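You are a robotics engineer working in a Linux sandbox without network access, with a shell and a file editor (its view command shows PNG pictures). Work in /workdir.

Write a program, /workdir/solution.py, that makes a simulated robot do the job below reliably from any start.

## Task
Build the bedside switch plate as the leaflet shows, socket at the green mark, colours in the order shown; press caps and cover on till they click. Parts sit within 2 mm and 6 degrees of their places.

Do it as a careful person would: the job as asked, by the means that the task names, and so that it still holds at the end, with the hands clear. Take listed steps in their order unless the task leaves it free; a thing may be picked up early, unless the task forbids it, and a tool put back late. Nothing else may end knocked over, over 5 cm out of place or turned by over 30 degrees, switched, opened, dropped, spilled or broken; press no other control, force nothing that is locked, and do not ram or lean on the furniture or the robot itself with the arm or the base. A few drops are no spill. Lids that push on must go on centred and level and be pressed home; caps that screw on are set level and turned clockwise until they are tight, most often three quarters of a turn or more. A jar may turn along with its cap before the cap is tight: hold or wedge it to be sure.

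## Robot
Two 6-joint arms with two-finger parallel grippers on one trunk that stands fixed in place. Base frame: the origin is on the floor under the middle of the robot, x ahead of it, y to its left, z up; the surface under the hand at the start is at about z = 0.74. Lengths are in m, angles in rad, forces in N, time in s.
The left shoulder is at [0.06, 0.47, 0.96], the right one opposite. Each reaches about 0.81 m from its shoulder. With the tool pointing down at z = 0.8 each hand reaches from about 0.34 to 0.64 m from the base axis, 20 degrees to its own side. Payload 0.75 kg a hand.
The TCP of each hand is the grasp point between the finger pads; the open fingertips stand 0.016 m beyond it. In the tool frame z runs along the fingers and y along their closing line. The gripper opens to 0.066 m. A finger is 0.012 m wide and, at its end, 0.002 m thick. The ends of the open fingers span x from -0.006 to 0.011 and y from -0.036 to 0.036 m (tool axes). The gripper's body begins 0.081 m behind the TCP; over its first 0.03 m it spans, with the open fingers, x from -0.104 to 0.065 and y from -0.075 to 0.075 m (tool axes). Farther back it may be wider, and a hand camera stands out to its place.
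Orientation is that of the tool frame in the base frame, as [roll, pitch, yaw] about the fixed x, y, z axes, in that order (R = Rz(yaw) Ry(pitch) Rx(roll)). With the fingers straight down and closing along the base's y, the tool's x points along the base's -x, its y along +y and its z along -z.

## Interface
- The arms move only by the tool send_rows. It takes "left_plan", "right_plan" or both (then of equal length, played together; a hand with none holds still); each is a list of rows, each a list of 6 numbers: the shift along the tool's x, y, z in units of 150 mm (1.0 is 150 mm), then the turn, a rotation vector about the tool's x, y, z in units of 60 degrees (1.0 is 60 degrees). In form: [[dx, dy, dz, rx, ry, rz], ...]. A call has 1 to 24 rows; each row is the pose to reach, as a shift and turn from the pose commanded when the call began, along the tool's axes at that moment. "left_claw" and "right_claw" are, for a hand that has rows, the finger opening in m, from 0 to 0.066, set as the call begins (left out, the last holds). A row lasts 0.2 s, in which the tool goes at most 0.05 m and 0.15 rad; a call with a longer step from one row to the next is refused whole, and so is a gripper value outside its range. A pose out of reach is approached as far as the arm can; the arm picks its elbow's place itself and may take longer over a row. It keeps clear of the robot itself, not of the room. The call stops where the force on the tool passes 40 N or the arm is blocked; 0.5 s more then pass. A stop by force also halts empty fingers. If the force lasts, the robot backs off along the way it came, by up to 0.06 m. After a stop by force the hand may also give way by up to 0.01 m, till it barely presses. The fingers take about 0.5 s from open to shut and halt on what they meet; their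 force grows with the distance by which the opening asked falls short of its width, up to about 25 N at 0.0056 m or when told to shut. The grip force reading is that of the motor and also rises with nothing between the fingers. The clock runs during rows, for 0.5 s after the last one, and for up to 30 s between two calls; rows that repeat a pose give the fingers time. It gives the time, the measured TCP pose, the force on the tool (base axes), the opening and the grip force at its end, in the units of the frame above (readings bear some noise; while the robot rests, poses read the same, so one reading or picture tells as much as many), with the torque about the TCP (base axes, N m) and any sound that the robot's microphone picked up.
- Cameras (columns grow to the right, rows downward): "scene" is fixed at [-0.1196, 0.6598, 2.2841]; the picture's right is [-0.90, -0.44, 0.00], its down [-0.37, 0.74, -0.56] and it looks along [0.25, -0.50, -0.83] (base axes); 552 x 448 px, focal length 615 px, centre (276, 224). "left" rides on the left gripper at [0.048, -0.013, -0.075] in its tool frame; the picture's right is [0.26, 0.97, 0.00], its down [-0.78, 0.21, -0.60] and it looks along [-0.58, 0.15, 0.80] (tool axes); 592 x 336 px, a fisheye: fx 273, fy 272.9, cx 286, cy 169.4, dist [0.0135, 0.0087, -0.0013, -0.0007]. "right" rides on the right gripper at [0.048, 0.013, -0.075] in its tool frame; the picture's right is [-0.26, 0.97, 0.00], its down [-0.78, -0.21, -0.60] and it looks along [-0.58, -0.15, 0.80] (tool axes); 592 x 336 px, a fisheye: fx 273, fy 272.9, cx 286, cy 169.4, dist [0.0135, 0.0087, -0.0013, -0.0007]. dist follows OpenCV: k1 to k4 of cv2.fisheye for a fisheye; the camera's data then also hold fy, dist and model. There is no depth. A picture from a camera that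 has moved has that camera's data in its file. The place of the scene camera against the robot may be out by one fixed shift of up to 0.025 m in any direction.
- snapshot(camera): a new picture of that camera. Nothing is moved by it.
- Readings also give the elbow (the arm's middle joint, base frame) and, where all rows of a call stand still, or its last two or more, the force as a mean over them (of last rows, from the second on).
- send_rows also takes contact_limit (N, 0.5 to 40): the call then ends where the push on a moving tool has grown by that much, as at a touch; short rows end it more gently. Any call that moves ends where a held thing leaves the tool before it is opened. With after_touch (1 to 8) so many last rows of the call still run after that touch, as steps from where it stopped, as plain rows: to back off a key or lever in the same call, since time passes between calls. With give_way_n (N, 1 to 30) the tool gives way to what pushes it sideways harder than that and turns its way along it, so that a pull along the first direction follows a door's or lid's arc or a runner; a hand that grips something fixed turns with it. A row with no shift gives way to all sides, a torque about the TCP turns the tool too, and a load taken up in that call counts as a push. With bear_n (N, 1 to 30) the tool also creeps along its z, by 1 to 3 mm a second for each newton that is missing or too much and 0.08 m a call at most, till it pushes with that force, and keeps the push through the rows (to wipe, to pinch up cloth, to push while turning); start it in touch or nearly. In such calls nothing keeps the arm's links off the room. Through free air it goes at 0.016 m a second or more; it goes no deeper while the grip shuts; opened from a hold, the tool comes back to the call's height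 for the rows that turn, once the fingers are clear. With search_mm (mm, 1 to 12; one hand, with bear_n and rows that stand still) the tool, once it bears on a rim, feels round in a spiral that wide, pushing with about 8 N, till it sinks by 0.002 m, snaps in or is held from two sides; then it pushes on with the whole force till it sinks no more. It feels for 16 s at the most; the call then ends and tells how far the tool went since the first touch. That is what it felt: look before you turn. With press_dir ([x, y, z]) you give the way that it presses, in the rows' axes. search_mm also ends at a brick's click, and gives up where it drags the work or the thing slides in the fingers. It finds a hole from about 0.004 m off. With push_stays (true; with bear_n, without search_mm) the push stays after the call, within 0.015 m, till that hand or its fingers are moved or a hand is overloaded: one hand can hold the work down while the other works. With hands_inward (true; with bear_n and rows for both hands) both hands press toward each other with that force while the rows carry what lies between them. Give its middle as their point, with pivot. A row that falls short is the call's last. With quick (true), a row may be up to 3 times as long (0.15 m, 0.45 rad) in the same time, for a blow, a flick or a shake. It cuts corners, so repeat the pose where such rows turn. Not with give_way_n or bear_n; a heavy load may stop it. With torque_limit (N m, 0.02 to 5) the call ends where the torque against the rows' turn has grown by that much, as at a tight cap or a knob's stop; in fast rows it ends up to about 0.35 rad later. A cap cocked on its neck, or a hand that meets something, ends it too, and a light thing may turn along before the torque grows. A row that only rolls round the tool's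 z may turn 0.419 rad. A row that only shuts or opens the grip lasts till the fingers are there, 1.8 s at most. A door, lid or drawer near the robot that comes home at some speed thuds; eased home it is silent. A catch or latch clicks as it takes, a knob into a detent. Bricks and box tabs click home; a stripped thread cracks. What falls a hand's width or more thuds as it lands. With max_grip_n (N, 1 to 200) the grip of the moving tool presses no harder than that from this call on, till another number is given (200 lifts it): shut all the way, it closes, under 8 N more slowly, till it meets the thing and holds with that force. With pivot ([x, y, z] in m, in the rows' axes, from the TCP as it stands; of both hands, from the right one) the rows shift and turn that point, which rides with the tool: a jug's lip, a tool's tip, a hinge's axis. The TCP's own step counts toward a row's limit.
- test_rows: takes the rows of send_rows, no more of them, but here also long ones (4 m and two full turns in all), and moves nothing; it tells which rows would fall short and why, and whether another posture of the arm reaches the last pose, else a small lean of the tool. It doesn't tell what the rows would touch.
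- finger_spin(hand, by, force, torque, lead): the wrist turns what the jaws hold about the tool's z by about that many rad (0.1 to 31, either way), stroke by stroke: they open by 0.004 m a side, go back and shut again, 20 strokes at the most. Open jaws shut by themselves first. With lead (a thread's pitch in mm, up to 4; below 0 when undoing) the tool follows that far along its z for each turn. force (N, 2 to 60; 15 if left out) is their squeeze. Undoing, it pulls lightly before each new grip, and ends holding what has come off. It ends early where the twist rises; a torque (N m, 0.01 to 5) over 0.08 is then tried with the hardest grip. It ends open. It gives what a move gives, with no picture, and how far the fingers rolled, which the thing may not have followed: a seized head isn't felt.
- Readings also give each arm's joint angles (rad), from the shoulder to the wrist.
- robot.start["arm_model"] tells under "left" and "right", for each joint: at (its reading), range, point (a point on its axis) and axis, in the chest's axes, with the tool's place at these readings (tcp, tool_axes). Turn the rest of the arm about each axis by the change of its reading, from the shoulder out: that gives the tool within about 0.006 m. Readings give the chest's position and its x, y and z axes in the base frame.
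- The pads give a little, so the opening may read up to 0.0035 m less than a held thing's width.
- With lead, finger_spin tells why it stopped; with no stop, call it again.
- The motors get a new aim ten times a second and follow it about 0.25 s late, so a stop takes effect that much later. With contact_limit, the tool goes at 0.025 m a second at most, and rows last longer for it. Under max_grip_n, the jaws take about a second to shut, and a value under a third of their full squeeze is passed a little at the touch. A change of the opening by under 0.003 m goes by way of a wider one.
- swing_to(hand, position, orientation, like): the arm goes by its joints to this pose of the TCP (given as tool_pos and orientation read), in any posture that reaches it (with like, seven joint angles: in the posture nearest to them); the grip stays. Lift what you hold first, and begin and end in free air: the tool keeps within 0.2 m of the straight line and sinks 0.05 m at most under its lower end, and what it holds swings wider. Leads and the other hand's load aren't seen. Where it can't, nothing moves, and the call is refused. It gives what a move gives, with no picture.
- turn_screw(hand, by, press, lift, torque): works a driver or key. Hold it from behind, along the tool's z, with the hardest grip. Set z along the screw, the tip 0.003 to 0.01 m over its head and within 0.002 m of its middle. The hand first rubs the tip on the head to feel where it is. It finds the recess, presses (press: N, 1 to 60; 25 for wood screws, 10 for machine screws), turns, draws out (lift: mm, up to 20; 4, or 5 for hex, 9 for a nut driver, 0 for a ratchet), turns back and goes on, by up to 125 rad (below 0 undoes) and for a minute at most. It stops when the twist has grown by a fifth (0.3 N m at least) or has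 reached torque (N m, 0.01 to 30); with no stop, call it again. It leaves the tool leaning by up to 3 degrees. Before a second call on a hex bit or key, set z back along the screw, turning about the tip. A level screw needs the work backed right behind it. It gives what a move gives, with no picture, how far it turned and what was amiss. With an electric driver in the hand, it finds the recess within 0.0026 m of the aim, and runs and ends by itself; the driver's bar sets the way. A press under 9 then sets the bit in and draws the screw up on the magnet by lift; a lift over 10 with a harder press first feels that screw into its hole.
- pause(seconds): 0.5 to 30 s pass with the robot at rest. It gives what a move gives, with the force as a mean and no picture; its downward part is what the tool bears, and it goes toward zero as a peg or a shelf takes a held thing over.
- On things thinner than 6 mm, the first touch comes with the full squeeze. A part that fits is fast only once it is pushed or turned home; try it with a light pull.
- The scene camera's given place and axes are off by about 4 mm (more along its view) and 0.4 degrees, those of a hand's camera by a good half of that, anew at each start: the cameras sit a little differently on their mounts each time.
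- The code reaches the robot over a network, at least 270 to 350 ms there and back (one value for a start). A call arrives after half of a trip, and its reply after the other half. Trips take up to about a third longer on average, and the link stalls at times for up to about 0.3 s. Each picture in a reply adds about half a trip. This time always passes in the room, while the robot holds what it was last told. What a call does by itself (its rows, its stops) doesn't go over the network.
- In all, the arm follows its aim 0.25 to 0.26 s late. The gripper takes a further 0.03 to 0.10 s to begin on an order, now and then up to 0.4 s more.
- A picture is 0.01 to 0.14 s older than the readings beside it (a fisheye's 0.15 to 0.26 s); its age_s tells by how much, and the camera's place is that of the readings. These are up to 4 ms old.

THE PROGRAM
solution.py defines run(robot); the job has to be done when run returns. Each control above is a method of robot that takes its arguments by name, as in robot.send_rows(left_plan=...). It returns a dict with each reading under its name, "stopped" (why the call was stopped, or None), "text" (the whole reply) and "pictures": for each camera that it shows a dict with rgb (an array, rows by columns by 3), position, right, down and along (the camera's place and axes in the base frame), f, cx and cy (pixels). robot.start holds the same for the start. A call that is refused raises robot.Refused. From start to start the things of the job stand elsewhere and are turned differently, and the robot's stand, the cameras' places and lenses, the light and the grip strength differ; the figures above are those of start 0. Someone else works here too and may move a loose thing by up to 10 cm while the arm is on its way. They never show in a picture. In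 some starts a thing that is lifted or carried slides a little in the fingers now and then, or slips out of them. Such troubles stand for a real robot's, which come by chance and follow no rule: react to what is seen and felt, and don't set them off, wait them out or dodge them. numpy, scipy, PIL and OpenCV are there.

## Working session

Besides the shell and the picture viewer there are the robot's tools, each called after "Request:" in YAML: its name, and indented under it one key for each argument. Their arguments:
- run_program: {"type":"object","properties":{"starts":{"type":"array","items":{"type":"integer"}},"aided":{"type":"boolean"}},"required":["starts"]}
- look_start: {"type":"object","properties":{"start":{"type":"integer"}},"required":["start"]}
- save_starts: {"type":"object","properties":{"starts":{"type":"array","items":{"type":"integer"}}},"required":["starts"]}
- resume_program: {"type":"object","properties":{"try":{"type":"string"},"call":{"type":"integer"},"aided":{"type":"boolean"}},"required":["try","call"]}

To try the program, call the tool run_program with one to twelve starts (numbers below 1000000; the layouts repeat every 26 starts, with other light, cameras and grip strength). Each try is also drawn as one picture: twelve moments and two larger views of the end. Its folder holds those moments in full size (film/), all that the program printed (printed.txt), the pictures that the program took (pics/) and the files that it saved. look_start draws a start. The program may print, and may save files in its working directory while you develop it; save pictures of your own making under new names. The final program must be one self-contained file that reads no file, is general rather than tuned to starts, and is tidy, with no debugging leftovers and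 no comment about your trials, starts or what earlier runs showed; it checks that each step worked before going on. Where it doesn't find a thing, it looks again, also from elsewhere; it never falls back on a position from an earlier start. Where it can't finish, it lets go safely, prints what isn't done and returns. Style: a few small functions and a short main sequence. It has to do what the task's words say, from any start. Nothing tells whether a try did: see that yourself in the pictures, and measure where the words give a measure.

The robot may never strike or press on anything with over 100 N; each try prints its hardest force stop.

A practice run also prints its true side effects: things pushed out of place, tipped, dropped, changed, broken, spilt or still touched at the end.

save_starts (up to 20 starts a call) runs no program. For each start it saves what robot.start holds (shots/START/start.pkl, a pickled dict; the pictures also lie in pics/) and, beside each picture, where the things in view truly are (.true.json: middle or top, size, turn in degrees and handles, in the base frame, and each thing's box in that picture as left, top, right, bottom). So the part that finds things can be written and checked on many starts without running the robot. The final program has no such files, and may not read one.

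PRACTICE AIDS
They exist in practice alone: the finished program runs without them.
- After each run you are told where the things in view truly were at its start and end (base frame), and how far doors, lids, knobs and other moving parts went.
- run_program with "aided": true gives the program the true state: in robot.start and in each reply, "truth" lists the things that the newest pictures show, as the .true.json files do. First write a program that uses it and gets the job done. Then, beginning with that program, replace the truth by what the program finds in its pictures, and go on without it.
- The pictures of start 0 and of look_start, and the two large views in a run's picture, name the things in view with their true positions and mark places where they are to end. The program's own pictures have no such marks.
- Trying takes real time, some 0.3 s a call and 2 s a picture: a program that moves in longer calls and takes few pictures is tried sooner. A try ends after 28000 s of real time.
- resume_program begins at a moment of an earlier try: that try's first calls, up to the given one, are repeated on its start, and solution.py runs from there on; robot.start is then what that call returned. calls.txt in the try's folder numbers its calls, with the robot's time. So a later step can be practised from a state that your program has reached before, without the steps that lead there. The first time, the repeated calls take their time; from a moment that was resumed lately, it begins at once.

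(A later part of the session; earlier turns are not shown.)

```bash
cd /workdir && ls && ls dev tmp runs && wc -l dev/*.py && cat dev/build.sh && cat dev/p1_base.py dev/p2_shapes.py
```

```text
__pycache__
dev
pics
runs
shots
solution.py
start0
tmp
dev:
build.sh
bundle.py
dbg.py
e1.py
e2.py
e3.py
e4.py
e5.py
hooks.py
kin.py
lib0.py
m1.py
m2.py
m3.py
p1_base.py
p2_shapes.py
p3_view.py
p4_arm.py
p5_find.py
p6_job.py
rec.py
replay.py
vis0.py

runs:
002_start1
003_start0
004_start0
004_start1
005_start0
005_start26
005_start52
006_start0
006_start26
007_start0
008_start0
008_start1
008_start2
008_start3
008_start4
008_start5
008_start6
008_start7
008_start8
008_start9
009_start10
009_start11
009_start12
009_start14
009_start16
010_start1
010_start2

tmp:
A0.pkl
A26.pkl
all.py
an.py
b.png
b1.py
c1.py
cams0.pkl
cams26.pkl
cams52.pkl
crop.py
ctl.py
f1.py
g1.py
g2.py
g3.py
lay.py
mont.py
o1
r1.py
sol_m1.py
sol_m2.py
t1.py
t2.py
t3.py
t4.py
t5.py
t6.py
t7.py
t8.py
t9.py
v.sh
   30 dev/bundle.py
   22 dev/dbg.py
   27 dev/e1.py
   29 dev/e2.py
   39 dev/e3.py
   25 dev/e4.py
   41 dev/e5.py
   43 dev/hooks.py
   23 dev/kin.py
   38 dev/lib0.py
   28 dev/m1.py
   81 dev/m2.py
   24 dev/m3.py
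   84 dev/p1_base.py
  151 dev/p2_shapes.py
  166 dev/p3_view.py
  177 dev/p4_arm.py
   67 dev/p5_find.py
  259 dev/p6_job.py
   30 dev/rec.py
   52 dev/replay.py
  100 dev/vis0.py
 1536 total
#!/bin/bash
# build.sh final | build.sh NAME (dev main dev/NAME.py)
cd /workdir
cat dev/p[1-9]_*.py > tmp/all.py
if [ "$1" = final ]; then cp tmp/all.py solution.py; else cat tmp/all.py dev/rec.py dev/hooks.py dev/$1.py > solution.py; echo "run=recorded(run)" >> solution.py; fi
python3 -m py_compile solution.py && wc -l solution.py
"""Builds the bedside switch plate: grid frame, modules, caps and cover.

Every thing is a wire model that is fitted to the edges in the hand cameras'
pictures. The back box is the landmark on which both arms calibrate themselves.
The right hand assembles; the left one brings it the modules it cannot reach.
"""
from dataclasses import dataclass

import cv2
import numpy as np
from scipy.spatial.transform import Rotation

MM, DEG = 1e-3, np.pi / 180
TABLE_Z = 0.74
inv, norm = np.linalg.inv, np.linalg.norm


class Trouble(Exception):
    """A step did not work out."""


# ---------------------------------------------------------------- poses (4 x 4)

def pose(position=(0, 0, 0), turn=(0, 0, 0)):
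    result = np.eye(4)
    result[:3, :3] = Rotation.from_rotvec(turn).as_matrix()
    result[:3, 3] = position
    return result


def placed(position, axes):
    return pose(position, Rotation.from_matrix(np.transpose(axes)).as_rotvec())


def shift(x=0.0, y=0.0, z=0.0):
    """A translation given in millimetres."""
    return pose(np.array([x, y, z]) * MM)


def raised(frame, millimetres):
    return shift(z=millimetres) @ frame


def spin(angle):
    return pose(turn=(0, 0, angle))


def yaw_of(frame):
    return np.arctan2(frame[1, 0], frame[0, 0])


def apply(frame, points):
    return points @ frame[:3, :3].T + frame[:3, 3]


def gap(start, end):
    """Shift and rotation vector, in base axes, that lead from one pose to another."""
    turn = Rotation.from_matrix(end[:3, :3] @ start[:3, :3].T).as_rotvec()
    return np.r_[end[:3, 3] - start[:3, 3], turn]


def about(centre, twist):
    """The motion that turns about a point and then shifts."""
    return pose(centre + twist[:3], twist[3:]) @ pose(-centre)


def nudged(frame, twist):
    return about(frame[:3, 3], twist) @ frame


def between(start, end, step, turn_step):
    """Poses on the straight way to end, no farther apart than the given steps."""
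    twist = gap(start, end)
    count = int(max(norm(twist[:3]) / step, norm(twist[3:]) / turn_step)) + 1
    return [nudged(start, twist * i / count) for i in range(1, count + 1)]


def doubt(millimetres, degrees, axes=np.eye(4)):
    """Covariance of a pose, from its standard deviations along the given axes."""
    turn = np.kron(np.eye(2), axes[:3, :3])
    spread = np.r_[np.ones(3) * millimetres * MM, np.ones(3) * degrees * DEG]
    return turn @ np.diag(spread ** 2) @ turn.T


# ---------------------------------------------------------------- the parts
# Sizes are in mm. A part's origin is the middle of its underside; x runs along
# the row of modules, away from the socket, and y away from the green mark.

def block(half_x, half_y, bottom, top, x=0.0, y=0.0):
    return np.array([[x - half_x, x + half_x], [y - half_y, y + half_y], [bottom, top]])


def loop(corners):
    return list(zip(corners, np.roll(corners, -1, axis=0)))


def outline(solid, level=1):
    """The edges round a block's top (level 1) or underside (level 0)."""
    x, y, z = solid
    return loop([(x[i], y[j], z[level]) for i, j in ((0, 0), (1, 0), (1, 1), (0, 1))])


def wire(solid):
    low, high = outline(solid, 0), outline(solid, 1)
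    return low + high + [(a[0], b[0]) for a, b in zip(low, high)]


def ring(x, y, z, radius):
    return loop([(x + 1.08 * radius * np.cos(a), y + 1.08 * radius * np.sin(a), z)
                 for a in np.arange(8) * np.pi / 4])


class Shape:
    """Blocks that hide what lies behind them, and points along the edges that show."""

    def __init__(self, solids, lines, step=2.0):
        self.solids = np.array(solids).reshape(-1, 3, 2) * MM
        points, tangents = [], []
        for a, b in np.array(lines, float):
            count = max(1, round(norm(b - a) / step))
            points += [a + (b - a) * (i + 0.5) / count for i in range(count)]
            tangents += [(b - a) / norm(b - a)] * count
        self.points, self.tangents = np.array(points) * MM, np.array(tangents)
        self.half = self.solids[:, :2, 1].max(0, initial=0)
        self.height = self.solids[:, 2, 1].max(initial=0)


PITCH = 22.2
BOX_TOP, FRAME_TOP, FLANGE_FOOT, FLANGE_TOP, CAP_TOP, REST_TOP = 52.0, 5.0, 24.5, 26.5, 12.0, 12.0
GREEN_MARK = block(23.8, 7, 12, 14, -67.5, -53.6)


def box_shape():
    body, board = block(113.9, 39.1, 12, BOX_TOP), block(136, 62.1, 0, 12)
    lines = wire(body) + outline(board) + outline(GREEN_MARK) + outline(block(94.9, 36.3, 0, BOX_TOP))
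    for x in (-126, 126):
        lines += ring(x, -52.1, 13.4, 4.1) + ring(x, 52.1, 13.4, 4.1)
    return Shape([body, board], lines, 3.0)


def frame_shape():
    plate = block(115, 40, 0, FRAME_TOP)
    lines = outline(plate) + ring(-104, 0, FRAME_TOP, 2.5) + ring(104, 0, FRAME_TOP, 2.5)
    ribs = np.array([-4, -2, -1, 0, 1, 2, 3, 4]) * PITCH
    for a, b in zip(ribs, ribs[1:]):
        lines += outline(block((b - a) / 2 - 0.9, 20.5, 0, FRAME_TOP, (a + b) / 2))
    return Shape([plate], lines, 3.0)


def module_shape(extra):
    body = block(9.6 + extra, 19.8, 0.8, FLANGE_FOOT)
    flange = block(10.9 + extra, 22.05, FLANGE_FOOT, FLANGE_TOP)
    boss = block(6.9 + extra, 14.85, FLANGE_TOP, 34.2)
    return Shape([body, flange, boss], wire(body) + outline(flange) + wire(boss))


def cap_shape(extra, spots=()):
    body = block(10.4 + extra, 21.8, 0, CAP_TOP)
    marks = [line for x, y, radius in spots for line in ring(x, y, CAP_TOP, radius)]
    return Shape([body], wire(body) + marks)


def cover_shape():
    rails = [block(120, 10.8, 0, 10, 0, y) for y in (-34.2, 34.2)]
    ends = [block(15.3, 45, 0, 10, x) for x in (-104.7, 104.7)]
    return Shape(rails + ends, outline(block(120, 44.9, 0, 10)) + outline(block(89.7, 23.3, 0, 10)), 3.0)


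def finger_corners(opening, side):
    """Corners of a finger's outline as its camera sees it, in tool axes (mm)."""
    corners = np.array([(-22.4, 5.55, -40), (-2.05, -0.05, 16.6), (7.55, -0.05, 16.6),
                        (7.55, 2.6, 16.6), (15.05, 18, -20)])
    return (corners + (0, opening / MM / 2, 0)) * (1, side, 1)


def fingers_shape(opening):
    fingers = [finger_corners(opening, side) for side in (-1, 1)]
    return Shape([], [corners[i:i + 2] for corners in fingers for i in (0, 1, 3)], 1.0)


BOX, FRAME, COVER = box_shape(), frame_shape(), cover_shape()
REST = [(Shape([bar], wire(bar)), shift(x, 0, -REST_TOP))
        for x, bar in ((-94, block(6, 50, 0, REST_TOP)), (0, block(94, 6, 0, REST_TOP)), (94, block(6, 50, 0, REST_TOP)))]


@dataclass(eq=False)
class Part:
    name: str
    shape: Shape
    seat: np.ndarray          # its place, from the box
    entry: float              # mm over its place where it meets what it fits on
    pinch: np.ndarray         # the block that the fingers grip
    tint: tuple = (1, 1, 1)   # its hue beside the table's
    dark: bool = False
    symbol: tuple = ()        # spots (x, y) on its top that stand out from it
    clicks: bool = False
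    pose: np.ndarray = None
    seated: bool = False

    @property
    def plate(self):
        return self.shape in (FRAME, COVER)


def module(name, slot, wide=0, **looks):
    extra = wide * PITCH / 2
    return Part(name, module_shape(extra), shift(slot * PITCH, 0, BOX_TOP + FRAME_TOP - FLANGE_FOOT),
                FLANGE_FOOT, block(7 + extra, 15, FLANGE_TOP + 0.5, 34), **looks)


def cap(name, slot, wide=0, rings=(), **looks):
    extra, foot = wide * PITCH / 2, BOX_TOP + FRAME_TOP + FLANGE_TOP - FLANGE_FOOT
    return Part(name, cap_shape(extra, rings), shift(slot * PITCH, 0, foot),
                8, block(10.4 + extra, 21.8, 3, CAP_TOP), clicks=True, **looks)


def leaflet():
    """The parts in the order of the leaflet's steps."""
    black = dict(dark=True, symbol=((0, -4.6), (0, 4.6)), rings=((0, -4.6, 3), (0, 4.6, 3)))
    holes = [a[:2] for hole in ((0, 11.7, 0, 4.2), (-10.6, -9.2, 0, 3.1), (10.6, -9.2, 0, 3.1)) for a, _ in ring(*hole)]
    return [
        Part("grid frame", FRAME, shift(z=BOX_TOP), 7, block(PITCH + 0.9, 20, -1, FRAME_TOP)),
        module("socket module", -3, wide=1, dark=True),
        *[module("switch module", slot - 1.5, tint=(1, 0.97, 0.87)) for slot in range(5)],
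        module("lamp module", 3.5, tint=(1, 0.82, 0.25)),
        cap("socket face", -3, wide=1, dark=True, symbol=tuple(holes)),
        cap("red rocker", -1.5, tint=(1, 0.24, 0.14), rings=((0, 0, 4.3), (0, 0, 6.6))),
        cap("black rocker", -0.5, **black),
        cap("white rocker", 0.5, symbol=((0, 0),), rings=((0, 0, 2.3),)),
        cap("blue rocker", 1.5, tint=(0.15, 0.52, 1)),
        cap("black rocker", 2.5, **black),
        cap("orange lens", 3.5, tint=(1, 0.54, 0.06)),
        Part("cover plate", COVER, shift(z=BOX_TOP), 19, block(20, 10.8, 5, 10, 0, -34.2), dark=True, clicks=True),
    ]
```

```bash
cd /workdir && cat dev/p3_view.py dev/p4_arm.py
```

```text
# ---------------------------------------------------------------- seeing

def hidden(points, eye, shape, frame, margin):
    """Which points have a solid of the shape, grown by the margin, before them."""
    back = inv(frame)
    start = apply(back, points)[:, None]
    way = apply(back, eye) - start + 1e-12
    low = (shape.solids[:, :, 0] - margin - start) / way
    high = (shape.solids[:, :, 1] + margin - start) / way
    return (np.minimum(low, high).max(2).clip(0) < np.maximum(low, high).min(2)).any(1)


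class View:
    """One picture of a hand camera, with the camera's pose."""

    def __init__(self, picture, camera):
        self.camera = camera
        self.image = cv2.GaussianBlur(picture["rgb"].astype(np.float32), (0, 0), 0.7)
        self.focal = np.array([picture["f"], picture["fy"]])
        self.centre = np.array([picture["cx"], picture["cy"]]) - 0.5
        self.lens = np.r_[picture["dist"][::-1], 1.0]
        self.free = np.zeros(self.image.shape[:2], np.float32)
        cv2.circle(self.free, tuple(self.centre.astype(int)), int(1.07 * picture["f"]), 1, -1)
        self.free[:3] = self.free[-3:] = self.free[:, :3] = self.free[:, -3:] = 0

    def project(self, points):
        local = apply(inv(self.camera), points)
        radius = norm(local[..., :2], axis=-1, keepdims=True) + 1e-12
        angle = np.minimum(np.arctan2(radius, local[..., 2:]), 1.7)
        bent = angle * np.polyval(self.lens, angle ** 2)
        return self.centre + self.focal * local[..., :2] * bent / radius

    @staticmethod
    def sample(image, pixels, how=cv2.INTER_CUBIC):
        grid = pixels.astype(np.float32).reshape(len(pixels), -1, 2)
        values = cv2.remap(image, grid, None, how, borderMode=cv2.BORDER_REPLICATE)
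        return values.reshape(pixels.shape[:-1] + image.shape[2:])

    def shows(self, points):
        return self.sample(self.free, self.project(points), cv2.INTER_NEAREST) > 0

    def mask_fingers(self, tool, opening):
        for side in (-1, 1):
            outward = np.array([0, opening / MM / 2, 0])
            root = (np.array([(-33, 8, -70), (-25, 38, -70), (19, 27, -40)]) + outward) * (1, side, 1)
            knuckle = np.array([(x, y, z) for y in (13, 40) for x, z in
                                ((-30, -75), (14, -36), (22, -38), (27, -45), (26, -56), (5, -72))])
            for corners in (np.vstack([finger_corners(opening, side), root]),
                            (knuckle + outward) * (1, side, 1)):
                cloud = np.linspace(corners[:, None], corners[None], 5).reshape(-1, 3)
                hull = cv2.convexHull(self.project(apply(tool, cloud * MM)).round().astype(np.int32))
                cv2.fillConvexPoly(self.free, hull, 0)
                cv2.polylines(self.free, [hull], True, 0, 5)

    def visible(self, things, blockers=()):
        """Edge points and directions of the (shape, pose) pairs that nothing hides."""
        points = np.vstack([apply(frame, shape.points) for shape, frame in things])
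        tangents = np.vstack([shape.tangents @ frame[:3, :3].T for shape, frame in things])
        seen = self.shows(points)
        for group, margin in ((things, -0.1 * MM), (blockers, 1.5 * MM)):
            for shape, frame in group:
                seen[seen] = ~hidden(points[seen], self.camera[:3, 3], shape, frame, margin)
        return points[seen], tangents[seen]

    def edges_across(self, pixels, normals, reach):
        """For every half pixel along each normal: the nearest edge's offset and weight."""
        steps = np.arange(-reach - 1, reach + 1.25, 0.5)
        line, along = pixels[:, None] + steps[:, None] * normals[:, None], normals[:, None, ::-1] * (0.9, -0.9)
        profile = (self.sample(self.image, line + along) + self.sample(self.image, line - along)) / 2
        slope = norm(profile[:, 2:] - profile[:, :-2], axis=2)
        before, here, after = slope[:, :-2], slope[:, 1:-1], slope[:, 2:]
        contrast = here / (0.25 * profile[:, 2:-2].mean(2) + 55)
        peak = (here > before) & (here >= after) & (contrast > 0.025)
        offset = steps[2:-2] + 0.25 * np.clip((before - after) / (before - 2 * here + after - 1e-6), -1, 1)
        weight = peak * contrast ** 2 / (contrast ** 2 + 0.06 ** 2)
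        index = np.arange(peak.shape[1])
        below = np.maximum.accumulate(np.where(peak, index, -999), axis=1)
        above = np.minimum.accumulate(np.where(peak, index, 999)[:, ::-1], axis=1)[:, ::-1]
        nearest = np.where(index - below < above - index, below, above).clip(0, index[-1])
        return np.take_along_axis(offset, nearest, 1), np.take_along_axis(weight, nearest, 1)

    def align(self, things, centre, covariance, blockers=(), starts=80):
        """The motion about centre that lays the things' edges on the picture's.

        Returns it as a twist, with the share of edges that match and the
        information matrix of the fit.
        """
        twist, prior = np.zeros(6), inv(covariance)
        scatter = np.random.default_rng(0).normal(size=(starts, 6)) @ np.linalg.cholesky(covariance).T
        scatter[0] = 0
        for guesses, widths in ((scatter, (4, 3, 2, 1.5, 1, 1, 0.7)),
                                (scatter[:starts // 4 + 1] * 0.2, (2, 1.5, 1, 0.7, 0.7)),
                                (scatter[:1] * 0, (0.7, 0.7, 0.7))):
            motion = about(centre, twist)
            points, tangents = self.visible([(shape, motion @ frame) for shape, frame in things], blockers)
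            if len(points) < 20:
                return np.zeros(6), 0.0, np.zeros((6, 6))
            pixels = self.project(points)
            flow = np.stack([self.project(points + d * 1e-5) - pixels for d in np.eye(3)], 2) / 1e-5
            normals = np.einsum("nij,nj->ni", flow, tangents)[:, ::-1] * (1, -1)
            normals /= norm(normals, axis=1, keepdims=True)
            push = np.einsum("ni,nij->nj", normals, flow)
            jacobian = np.hstack([push, np.cross(points - centre - twist[:3], push)])
            squares = (jacobian[:, :, None] * jacobian[:, None]).reshape(-1, 36)
            reach = int(min(60, np.abs(guesses @ jacobian.T).max() + 5))
            offsets, weights = self.edges_across(pixels, normals, reach)
            rows = np.arange(len(points))
            for width in widths:
                moved = guesses @ jacobian.T
                columns = (2 * (moved + reach)).round().astype(int).clip(0, 4 * reach)
                miss = offsets[rows, columns] - moved
                trust = weights[rows, columns] * np.exp(-0.5 * (miss / width) ** 2)
                information = (trust @ squares).reshape(-1, 6, 6)
                pull = (trust * miss) @ jacobian - (twist + guesses) @ prior
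                guesses = guesses + np.linalg.solve(information + prior, pull[..., None])[..., 0]
            total = twist + guesses
            best = np.argmax(trust.sum(1) - 0.5 * ((total @ prior) * total).sum(1))
            twist = total[best]
        return twist, trust[best].mean(), information[best]

    def fit(self, shape, frame, covariance, blockers=(), centre=None, starts=80):
        """A thing's pose, refined from a guess, and how well it matches."""
        centre = frame[:3, 3] if centre is None else centre
        twist, match, _ = self.align([(shape, frame)], centre, covariance, blockers, starts)
        return about(centre, twist) @ frame, match

    def colour(self, points):
        """Median colour of those points that the picture shows."""
        points = points[self.shows(points)]
        if not len(points):
            return np.full(3, np.nan)
        return np.median(self.sample(self.image, self.project(points)), axis=0)

    def candidates(self, shape, foot, count):
        """Likely poses of a shape that stands level at a height, best first."""
        cell = (3 if shape.half[0] > 0.05 else 1.5) * MM
        span, middle = np.arange(-120, 120) * cell, self.camera[:3, 3] + 0.12 * self.camera[:3, 2]
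        ground = np.dstack(np.meshgrid(middle[0] + span, middle[1] + span))
        level = (np.abs(shape.tangents[:, 2]) < 0.1) & (shape.points[:, 2] > 0.75 * shape.points[:, 2].max())
        size = int(norm(shape.points[level, :2], axis=1).max() / cell) + 2
        layers = {}
        for height in np.unique(shape.points[level, 2]):
            plane = np.dstack([ground, np.full(ground.shape[:2], foot + height)])
            flat = self.sample(self.image, self.project(plane))
            dy, dx = np.gradient(flat, axis=(0, 1)) / (0.25 * flat.mean(2, keepdims=True) + 55)
            grain = ((dx + 1j * dy) ** 2).sum(2)
            grain *= self.shows(plane) / (np.abs(grain) + 0.06 ** 2)
            layers[height] = [cv2.GaussianBlur(part.astype(np.float32), (0, 0), 0.8)
                              for part in (grain.real, grain.imag)]
        yaws = np.arange(-np.pi, 0, 2.2 / size)
        scores = np.zeros((len(yaws),) + ground.shape[:2], np.float32)
        for score, yaw in zip(scores, yaws):
            for height, layer in layers.items():
                chosen = level & (shape.points[:, 2] == height)
                x, y, _ = (apply(spin(yaw), shape.points[chosen]) / cell).round().astype(int).T + size
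                expected = -(apply(spin(yaw), shape.tangents[chosen]) @ (1, 1j, 0)) ** 2
                for part, values in zip(layer, (expected.real, expected.imag)):
                    kernel = np.zeros((2 * size + 1,) * 2, np.float32)
                    np.add.at(kernel, (y, x), values / level.sum())
                    score += cv2.filter2D(part, -1, kernel, borderType=cv2.BORDER_CONSTANT)
        top = scores.max(0)
        peaks = np.argwhere((top == cv2.dilate(top, np.ones((9, 9)))) & (top > 0.08))
        peaks = sorted(map(tuple, peaks), key=lambda at: -top[at])[:count]
        return [pose((*ground[at], foot), (0, 0, yaws[scores[:, at[0], at[1]].argmax()])) for at in peaks]



# ---------------------------------------------------------------- the arms

JOINTS = [0, 1, 3, 4, 5, 6]                      # the third reading is no joint
TIPS = shift(2.7, 0, 16.6)                       # between the fingertips, from the TCP


def grip(x, y, z, yaw=0.0, lean=0.0):
    """The tool's pose with its fingertips at a point (mm), coming from above."""
    return shift(x, y, z) @ spin(yaw) @ pose(turn=(np.pi, 0, 0)) @ pose(turn=(0, -lean, 0)) @ inv(TIPS)


def hand_points(opening):
    """Points on the outside of the hand, in tool axes: fingers, rail, cameras and wrist."""
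    reach = opening / 2
    rims = [(-2, 7.5, reach + 3, 16), (-5, 9, reach + 7, 6), (-15, 15, reach + 18, -20), (-27, 27, reach + 40, -45),
            (-30, 30, 75, -81), (45, 65, 28, -62), (-104, -65, 25, -81), (-104, 45, 35, -130)]
    return np.array([(x, y, z) for back, front, wide, z in rims for x in (back, front) for y in (-wide, wide)]) * MM


class Chain:
    """An arm's kinematics."""

    def __init__(self, model, chest):
        self.zero, self.limits, pivots, axes = (np.array(model[key])[JOINTS]
                                                for key in ("at", "range", "point", "axis"))
        self.pivots, self.axes = pivots + chest, axes / norm(axes, axis=1, keepdims=True)
        self.home = placed(np.add(model["tcp"], chest), model["tool_axes"])

    def forward(self, joints):
        """The tool's pose and its Jacobian."""
        link, pivots, axes = np.eye(4), [], []
        turns = Rotation.from_rotvec(self.axes * (joints - self.zero)[:, None]).as_matrix()
        for pivot, axis, turn in zip(self.pivots, self.axes, turns):
            pivots.append(apply(link, pivot))
            axes.append(link[:3, :3] @ axis)
            link[:3, 3], link[:3, :3] = apply(link, pivot - turn @ pivot), link[:3, :3] @ turn
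        tool = link @ self.home
        return tool, np.hstack([np.cross(axes, tool[:3, 3] - pivots), axes]).T

    def solve(self, target, joints, bend=0.15):
        """Joint angles near the given ones for a pose, the elbow bent at least so much."""
        for _ in range(25):
            tool, jacobian = self.forward(joints)
            step = np.linalg.lstsq(jacobian, gap(tool, target), rcond=None)[0]
            joints = joints + step / max(1, 2 * np.abs(step).max())
            joints[2] = max(joints[2], 0.1)
            if norm(step) < 1e-4:
                inside = np.abs(joints - self.limits.mean(1)) < np.ptp(self.limits, axis=1) / 2 - 0.05
                return joints if inside.all() and joints[2] > bend else None
        return None


class Arm:
    """An arm that makes up for its joints' friction and for the errors of its readings."""

    def __init__(self, robot, side):
        self.robot, self.side = robot, side
        self.chain = Chain(robot.start["arm_model"][side], robot.start["chest position"])
        self.error = np.zeros(9)                 # of the six joints and of the shoulder's place
        self.spread = np.diag([0.04, 0.015, 0.015, 0.04, 0.04, 0.03, 0.02, 0.01, 0.006]) ** 2
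        self.lead = np.array([[-2.5, -38, -13, -3, -4, -4], [2.5, -2, 2, 3, 4, 4]]) / 1000
        self.mounts, self.mount, self.aim = [], None, None
        self.load, self.held = None, None        # the part in hand, and its pose from the tool
        self.read(robot.start)

    def read(self, reply):
        self.reply, self.opening = reply, reply[f"{self.side}_opening"]
        turn = Rotation.from_euler("xyz", reply[f"{self.side}_orientation"])
        self.reading = pose(reply[f"{self.side}_tool_pos"], turn.as_rotvec())
        coarse = np.array(reply[f"{self.side}_joint angles"])[JOINTS]
        exact = self.chain.solve(self.reading, coarse)
        self.joints = coarse if exact is None else exact

    @property
    def tool(self):
        return pose(self.error[6:]) @ self.chain.forward(self.joints + self.error[:6])[0]

    def joints_for(self, target, near=None, bend=0.4):
        near = self.joints * (1, 1, 1, 0, 1, 0) if near is None else near
        joints = self.chain.solve(pose(-self.error[6:]) @ target, near + self.error[:6], bend)
        return None if joints is None else joints - self.error[:6]

    def reaches(self, target):
        return self.joints_for(target, bend=0.55) is not None

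    def halfway(self, start, end):
        """The middle of a way, turned so that the wrist goes round by its free side."""
        ends = [self.joints_for(at) for at in (start, end)]
        if any(joints is None for joints in ends):
            raise Trouble(f"out of the {self.side} arm's reach")
        middle = self.chain.forward(np.mean(ends, axis=0) + self.error[:6])[0]
        middle[:3, 3] = (start[:3, 3] + end[:3, 3]) / 2
        return middle

    def anchor(self):
        """Make the commanded pose a known one; for free air only."""
        self.aim = self.chain.forward(self.joints + self.lead.mean(0))[0]
        self.read(self.robot.swing_to(
            hand=self.side, position=self.aim[:3, 3].tolist(), like=list(self.reply[f"{self.side}_joint angles"]),
            orientation=Rotation.from_matrix(self.aim[:3, :3]).as_euler("xyz").tolist()))

    def send(self, aims, opening=None):
        """Command these poses in turn; raises Trouble where the robot stops short."""
        ways = zip([self.aim] + aims, aims)
        aims = [aim for start, end in ways for aim in between(start, end, 0.048, 0.145)]
        for first in range(0, len(aims), 24):
            batch = aims[first:first + 24]
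            rows = [gap(np.eye(4), inv(self.aim) @ aim) / np.repeat([0.15, 60 * DEG], 3) for aim in batch]
            order = {f"{self.side}_plan": np.array(rows).tolist()}
            if opening is not None and not first:
                order[f"{self.side}_claw"] = opening
            self.read(self.robot.send_rows(**order))
            self.aim = batch[-1]
            if self.reply["stopped"]:
                self.aim = self.reading
                raise Trouble(f"the {self.side} arm stopped: {self.reply['stopped']}")

    def fingers(self, millimetres):
        self.send([self.aim] * 3, millimetres * MM)

    def move(self, *targets, step=0.03, opening=None, free=True):
        """Go straight through the poses, each joint led by what its friction takes."""
        joints, aims, sense = self.joints, [], np.zeros(6)
        ways = zip((self.tool,) + targets, targets)
        way = [at for start, end in ways for at in between(start, end, step, 4 * step)]
        last = gap(way[-1], ([self.tool] + way)[-2])
        if norm(last[:3]) > 0.006:
            way[-1:] = [nudged(way[-1], last * rest) for rest in (0.4, 0.1, 0)]
        for target in way:
            ahead = self.joints_for(target, joints)
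            if ahead is None:
                raise Trouble(f"out of the {self.side} arm's reach")
            sense = np.clip(sense + (ahead - joints) / 0.001, -1, 1)
            joints = ahead
            lead = self.lead.mean(0) + sense * (self.lead[1] - self.lead[0]) / 2
            aims.append(self.chain.forward(joints + lead)[0])
        self.send(aims + aims[-1:], None if opening is None else opening * MM)
        if free:
            self.lead += [sense == -1, sense == 1] * np.clip(0.6 * (joints - self.joints), -0.008, 0.008)

    def look(self, landmarks=(), blockers=()):
        """A new view; the landmarks in it correct the arm's idea of where it is."""
        picture = self.robot.snapshot(camera=self.side)["pictures"][self.side]
        told = inv(self.reading) @ placed(picture["position"], [picture[key] for key in ("right", "down", "along")])
        view = View(picture, told)
        if self.opening > 0.035 and len(self.mounts) < 12:
            fingers, match = view.fit(fingers_shape(self.opening), np.eye(4),
                                      doubt((1.2, 1.2, 3), 0.15, told), centre=told[:3, 3])
            if match > 0.6:
                self.mounts.append(gap(told, inv(fingers) @ told))
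        self.mount = nudged(told, np.median(self.mounts or [np.zeros(6)], axis=0))
        view.camera = self.tool @ self.mount
        view.mask_fingers(self.tool, self.opening)
        if landmarks:
            self.calibrate(view, landmarks, blockers)
        return view

    def calibrate(self, view, landmarks, blockers=(), seen=None):
        """One step of a Kalman filter on the errors of the readings.

        With seen, the first landmark is taken to appear at that pose.
        """
        self.spread += np.diag(np.repeat([0.001, 0.002, 0.0004], 3)) ** 2
        effect = np.hstack([self.chain.forward(self.joints + self.error[:6])[1], np.eye(6, 3)])
        link, tool = self.spread @ effect.T, self.tool
        if seen is None:
            twist, match, information = view.align(landmarks, tool[:3, 3], effect @ link, blockers)
            noise = 20 * inv(information + np.eye(6)) + doubt(0.3, 0.1)
        else:
            twist, match, noise = -gap(tool, landmarks[0][1] @ inv(seen) @ tool), 1, doubt(5, 1.5)
        if match > 0.45:
            self.error -= link @ np.linalg.solve(effect @ link, twist)
            self.spread -= link @ inv(effect @ link + noise) @ link.T
            view.camera = self.tool @ self.mount
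        return match
```

```bash
cd /workdir && cat dev/p5_find.py dev/p6_job.py
```

```text
# ---------------------------------------------------------------- finding things

def looks_like(view, part, frame):
    """Whether hue and symbol at a pose are the part's, and its brightness beside the table's."""
    def top(spots):
        return view.colour(apply(frame, np.array([(x * MM, y * MM, part.shape.height) for x, y in spots]))) + 8

    end = 0.82 * (part.shape.half[1] / MM if part.plate else part.pinch[1, 1])
    body = top([(x, y) for x in (-4, 0, 4) for y in (-end, end)])
    around = [(np.cos(a), np.sin(a), 0) for a in np.arange(24) * np.pi / 12] * np.r_[part.shape.half + 0.028, 0]
    ratio = body / (view.colour(apply(frame, around)) + 8)
    alike = np.abs(ratio / ratio.max() - part.tint).max() < (0.45 if part.dark else 0.2)
    if part.symbol:
        alike &= np.log(top(part.symbol).sum() / body.sum()) * (1 if part.dark else -1) > 0.15
    return alike, ratio.max()


def judge(views, part, frame):
    """How well all views that show a place agree on the part being there, and its pose."""
    scores, shades = [], []
    for view in sorted(views, key=lambda view: norm(gap(view.camera, frame)[:3]))[:4]:
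        if view.shows(apply(frame, part.shape.points)).mean() > (0.5 if part.plate else 0.8):
            spread = doubt((1, 1, 0.7), (0.3, 0.3, 1)) if scores else doubt((2.5, 2.5, 0.7), (0.3, 0.3, 4))
            fitted, match = view.fit(part.shape, frame, spread, starts=30)
            frame = frame if scores else fitted
            alike, shade = looks_like(view, part, fitted)
            scores.append(match if alike else match / 3)
            shades.append(shade)
    if not scores or not (min(shades) < 0.6 if part.dark else part.plate or np.median(shades) > 0.45):
        return 0, frame
    return sum(scores) / (len(scores) + 0.3), frame


def sightings(views, part):
    """The poses at which the views show a thing like the part, best first."""
    foot, guesses = TABLE_Z + part.plate * REST_TOP * MM, []
    for view in views:
        for guess in view.candidates(part.shape, foot, 3 if part.plate else 20):
            if not any(norm(gap(guess, other) * (1, 1, 1, 0, 0, 0.015)) < 0.004 for other in guesses):
                guesses.append(guess)
    ranked = sorted((judge(views, part, guess) for guess in guesses), key=lambda found: -found[0])
    return [frame for score, frame in ranked if score > 0.38]


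def clearance(points, things):
    """How far the points keep from the things, each taken as a block down to the table."""
    least = np.full(points.shape[:-1], np.inf)
    for shape, frame in things:
        local = apply(inv(frame), points)
        beside = (np.abs(local[..., :2]) - shape.half).max(-1)
        least = np.minimum(least, np.maximum(beside, local[..., 2] - shape.height))
    return least.min(-1)


def find_box(arm, stations):
    """Where the arm sees the back box with its green mark, and the view."""
    for station in stations:
        arm.move(station, step=0.04, opening=66)
        view = arm.look()
        for guess in view.candidates(BOX, TABLE_Z, 4):
            seen, match = view.fit(BOX, guess, doubt(10, 3), starts=200)
            red, green, blue = view.colour(apply(seen, GREEN_MARK.mean(1)[None] * MM))
            if match > 0.55 and green > 1.05 * max(red, blue):
                return seen, view
    raise Trouble(f"the {arm.side} hand does not see the back box")


# ---------------------------------------------------------------- the job

WORK_HALF_WIDTH = 0.42   # the hands keep within this of the box, along the row
AWAY = -np.pi / 2        # the grip's yaw at which the hand's camera looks away from the robot


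class Bench:
    """The two arms, the box and what is known of the parts."""

    def __init__(self, robot):
        self.left, self.right = Arm(robot, "left"), Arm(robot, "right")
        self.parts, self.box, self.rests = leaflet(), None, []

    def landmarks(self):
        frame = self.parts[0]
        return [(BOX, self.box)] + [(FRAME, frame.pose)] * frame.seated

    def things(self, but=None):
        return [(part.shape, part.pose) for part in self.parts if part.pose is not None and part is not but]

    def room(self, points, but=None):
        """How far the points keep from all things and from the work area's ends."""
        ends = WORK_HALF_WIDTH - np.abs(apply(inv(self.box), points)[..., 0]).max(-1)
        return clearance(points, self.things(but) + self.rests + [(BOX, self.box)]), ends

    def look(self, arm):
        if arm.load:
            arm.load.pose = arm.tool @ arm.held
        frame = self.parts[0]
        return arm.look(self.landmarks(), self.things(but=frame if frame.seated else None))

    def travel(self, arm, target, opening=None):
        """Go to a pose by a way that passes over all that stands between."""
        points = hand_points(opening or arm.opening / MM)
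        if arm.load:
            points = np.vstack([points, apply(arm.held, arm.load.shape.points)])
        for height in TABLE_Z + np.arange(0.045, 0.13, 0.005):
            start, end = (raised(at, max(0, height - apply(at, points)[:, 2].min()) / MM) for at in (arm.tool, target))
            way = [start, arm.halfway(start, end), end]
            swept = [apply(at, points) for a, b in zip(way, way[1:]) for at in between(a, b, 0.008, 0.1)]
            if self.room(np.vstack(swept), arm.load)[0] > 0.012:
                break
        arm.move(*way, target, opening=opening, step=0.03 if arm.load else 0.04)

    def park(self, arm):
        place = (-410, -240, 170) if arm is self.left else (210, -110, 120)
        target = self.box @ grip(*place, AWAY if arm is self.left else -0.5)
        if norm(gap(arm.tool, target)[:3]) > 0.03:
            self.travel(arm, target, 66)

    def make_way(self, arm, place):
        """Park the other arm if it is near a place that this one goes to."""
        other = self.left if arm is self.right else self.right
        if other is self.left or norm(gap(other.tool, place)[:2]) < 0.4:
            self.park(other)


def calibrate(bench):
    """Find the box, which sets the frame for all else, and adjust both arms to it."""
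    left, right = bench.left, bench.right
    left.anchor()
    right.anchor()
    left.move(grip(280, 180, 960, np.pi), step=0.04)
    seen, view = find_box(right, [grip(x, y, 970, np.pi) for x, y in ((445, -190), (400, -160), (480, -240), (380, -280))])
    level = about(right.tool[:3, 3] + (0, 0, 0.2), np.r_[0, 0, 0, np.cross(seen[:3, 2], (0, 0, 1))]) @ seen
    bench.box = pose((*level[:2, 3], TABLE_Z), (0, 0, yaw_of(level)))
    right.calibrate(view, bench.landmarks(), seen=seen)
    right.calibrate(view, bench.landmarks())
    for station in (grip(0, -60, 120, AWAY), grip(90, 0, 110)):
        right.move(bench.box @ station, step=0.04)
        bench.look(right)
    bench.park(right)
    seen, view = find_box(left, [grip(x, y, 950, 150 * DEG, lean * DEG)
                                 for x, y, lean in ((395, -40, 20), (385, -70, 30), (440, -30, 30))])
    left.calibrate(view, bench.landmarks(), seen=seen)
    left.calibrate(view, bench.landmarks())
    left.move(grip(400, 40, 860, 110 * DEG, 10 * DEG), step=0.04)
    bench.look(left)


def survey(bench, arm, offset=0):
    """Look over an arm's side of the table and note where the loose parts stand."""
    side = -280 if arm is bench.left else 260
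    views = []
    for y in (-200, -135, -70, -5, 50):
        stations = [bench.box @ grip(side + offset, y, 165, AWAY, lean * DEG) for lean in range(0, 50, 5)]
        station = next((at for at in stations if arm.reaches(at)), None)
        if station is not None:
            bench.make_way(arm, station)
            bench.travel(arm, station, 66)
            views.append(bench.look(arm))
    parts = [part for part in bench.parts if not part.seated and part.clicks == (arm is bench.right)]
    found = {name: sightings(views, part) for name, part in {part.name: part for part in parts}.items()}
    for part in parts:
        part.pose = None
    for part in sorted(parts, key=lambda part: -part.shape.half[0]):
        others = bench.things() + [(BOX, bench.box)]
        free = (at for at in found[part.name] if clearance(apply(at, part.shape.points * (0.7, 0.7, 0)), others) > 0)
        part.pose = next(free, None)
        if part.plate and part.pose is not None:
            bench.rests += [(bar, part.pose @ at) for bar, at in REST]


def hold_on(part, yaw, lean):
    """The tool's pose on a part, and the width between the fingers."""
    x, y, z = part.pinch
    return grip(x.mean(), y.mean(), z[0] + 4.8 * abs(np.sin(lean)), yaw, lean), np.ptp(y if abs(np.cos(yaw)) > 0.5 else x)


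def best_hold(bench, part, arms, yaws, leans, goal):
    """The arm and hold that take the part to a goal most upright and with most room."""
    options = []
    for arm in arms:
        for yaw in yaws:
            for lean in np.array(leans) * DEG:
                hold, width = hold_on(part, yaw, lean)
                points = np.vstack([apply(at @ hold, hand_points(width + 9)) for at in (part.pose, goal)])
                things, ends = bench.room(points[points[:, 2] > TABLE_Z + 0.02 + 0.06 * part.plate], part)
                cost = abs(lean) + 0.1 * abs(yaw) + 60 * max(0, 0.008 - things) + 20 * max(0, -ends)
                options.append((cost, arm, hold, width))
    for cost, arm, hold, width in sorted(options, key=lambda option: option[0]):
        if all(arm.reaches(raised(at @ hold, up)) for at in (part.pose, goal) for up in (0, 45)):
            return arm, hold, width
    return None


def locate(bench, arm, part, spread):
    """Refine a loose part's pose from close by."""
    view = bench.look(arm)
    frame, match = view.fit(part.shape, part.pose, doubt((spread, spread, 0.8), (0.3, 0.3, spread)),
                            bench.things(but=part), starts=150)
    if match < 0.45:
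        part.pose = None
        raise Trouble("it is no longer where it was seen")
    part.pose = frame


def track(bench, arm):
    """See how the part lies in the hand now."""
    view, part = bench.look(arm), arm.load
    tips = (arm.tool @ TIPS)[:3, 3]
    frame, match = view.fit(part.shape, arm.tool @ arm.held, doubt((1.5, 0.5, 1.5), (1, 3, 1), arm.tool), centre=tips)
    if match < 0.35:
        raise Trouble("it is not seen in the hand")
    arm.held = inv(arm.tool) @ frame


def pick(bench, arm, part, hold, width):
    bench.make_way(arm, part.pose)
    bench.travel(arm, part.pose @ hold @ shift(z=-55), 66)
    for back, spread in ((20, 5), (0, 1.5)):
        locate(bench, arm, part, spread)
        arm.move(part.pose @ hold @ shift(z=-back), opening=width + 9, step=0.012, free=back > 0)
    arm.fingers(0)
    if abs(arm.opening / MM + 1.2 - width) > 2.5:
        raise Trouble("the fingers did not close on it")
    arm.load = part
    arm.held = nudged(inv(hold), gap(inv(hold), inv(arm.tool) @ part.pose) * (1, 0, 1, 0, 1, 0))
    arm.move(raised(arm.tool, 12), step=0.012)
    track(bench, arm)


def let_go(arm, by=9):
    arm.load.pose, arm.load = arm.tool @ arm.held, None
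    arm.fingers(min(66, arm.opening / MM + by))
    arm.move(raised(arm.tool, 12), raised(arm.tool, 12) @ shift(z=-20), step=0.012)


def free_spot(bench, part):
    """A clear place near the part where the right hand can take it upright."""
    x, y = np.meshgrid(np.arange(-300, 340, 8), np.arange(-190, 90, 8))
    spots = apply(bench.box, np.c_[x.ravel(), y.ravel(), np.zeros(x.size)] * MM)
    footprint = (part.shape.points[::3] * (1, 1, 0)) @ bench.box[:3, :3].T - (0, 0, 0.02)
    room = bench.room(spots[:, None] + footprint, part)[0]
    stretch = norm((spots - bench.right.chain.pivots[1])[:, :2], axis=1)
    cost = norm(spots - part.pose[:3, 3], axis=1) + 20 * (0.022 - room).clip(0) + 20 * (stretch - 0.555).clip(0)
    return pose(spots[cost.argmin()], (0, 0, yaw_of(bench.box)))


def bring_near(bench, part):
    """Move a part that the right hand cannot take upright to where it can."""
    spot = free_spot(bench, part)
    plan = best_hold(bench, part, (bench.left, bench.right), np.arange(-1, 3) * np.pi / 2, range(0, 60, 4), spot)
    if plan is None:
        raise Trouble("no hand reaches it")
    arm = plan[0]
    pick(bench, arm, part, *plan[1:])
    bench.travel(arm, raised(spot @ inv(arm.held), 12))
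    track(bench, arm)
    arm.move(raised(spot @ inv(arm.held), -3), step=0.004, free=False)
    let_go(arm)
    part.pose = spot


def fetch(bench, part):
    """Get the part into the right hand."""
    for offset in (0, -45, 45):
        if part.pose is None:
            survey(bench, bench.right if part.clicks else bench.left, offset)
    if part.pose is None:
        raise Trouble("it is nowhere to be seen")
    for _ in range(3):
        plan = best_hold(bench, part, [bench.right], [AWAY if part.shape is FRAME else 0],
                         [0] if part.plate else range(-24, 13, 4), bench.box @ part.seat)
        if plan:
            return pick(bench, plan[0], part, *plan[1:])
        bring_near(bench, part)
    raise Trouble("the right hand does not reach it")


def insert(bench, part):
    """Lower the held part onto what it fits, trying again where it stands on a rim."""
    arm, seat = bench.right, bench.box @ part.seat
    bench.travel(arm, raised(seat @ inv(arm.held), part.entry + 24))
    track(bench, arm)
    for attempt in range(10):
        aside = 0.4 * np.sqrt(max(0, attempt - 1))
        mouth = seat @ shift(aside * np.cos(2.4 * attempt), aside * np.sin(2.4 * attempt), part.entry)
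        for height in (12, 4):
            arm.move(raised(mouth @ inv(arm.held), height), step=0.004)
            track(bench, arm)
        arm.move(raised(mouth @ inv(arm.held), -6.5), step=0.003, free=False)
        if gap(mouth, arm.tool @ arm.held)[2] < -3 * MM:
            return
    raise Trouble("it does not go in")


def press_home(bench, part):
    """Push the held part down; the joints give, so a deeper aim presses harder."""
    arm = bench.right
    home = raised(arm.tool, gap(arm.tool @ arm.held, bench.box @ part.seat)[2] / MM)
    for depth in (5, 9, 13):
        if "snap" in arm.reply["text"]:
            return
        arm.move(raised(home, -depth), step=0.005, free=False)
        if not part.clicks:
            return


def check_seated(bench, part):
    arm, seat = bench.right, bench.box @ part.seat
    part.pose = seat
    arm.fingers(66)
    view = bench.look(arm)
    frame, match = view.fit(part.shape, seat, doubt((1, 1, 2), 1.5), [] if part.plate else bench.landmarks())
    miss = gap(seat, frame)
    if match < 0.35 or norm(miss[:3]) > 3 * MM or norm(miss[3:]) > 4 * DEG:
        raise Trouble("it does not sit in its place")
    part.seated = True


def fit_part(bench, part):
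    fetch(bench, part)
    insert(bench, part)
    press_home(bench, part)
    let_go(bench.right)
    check_seated(bench, part)
```

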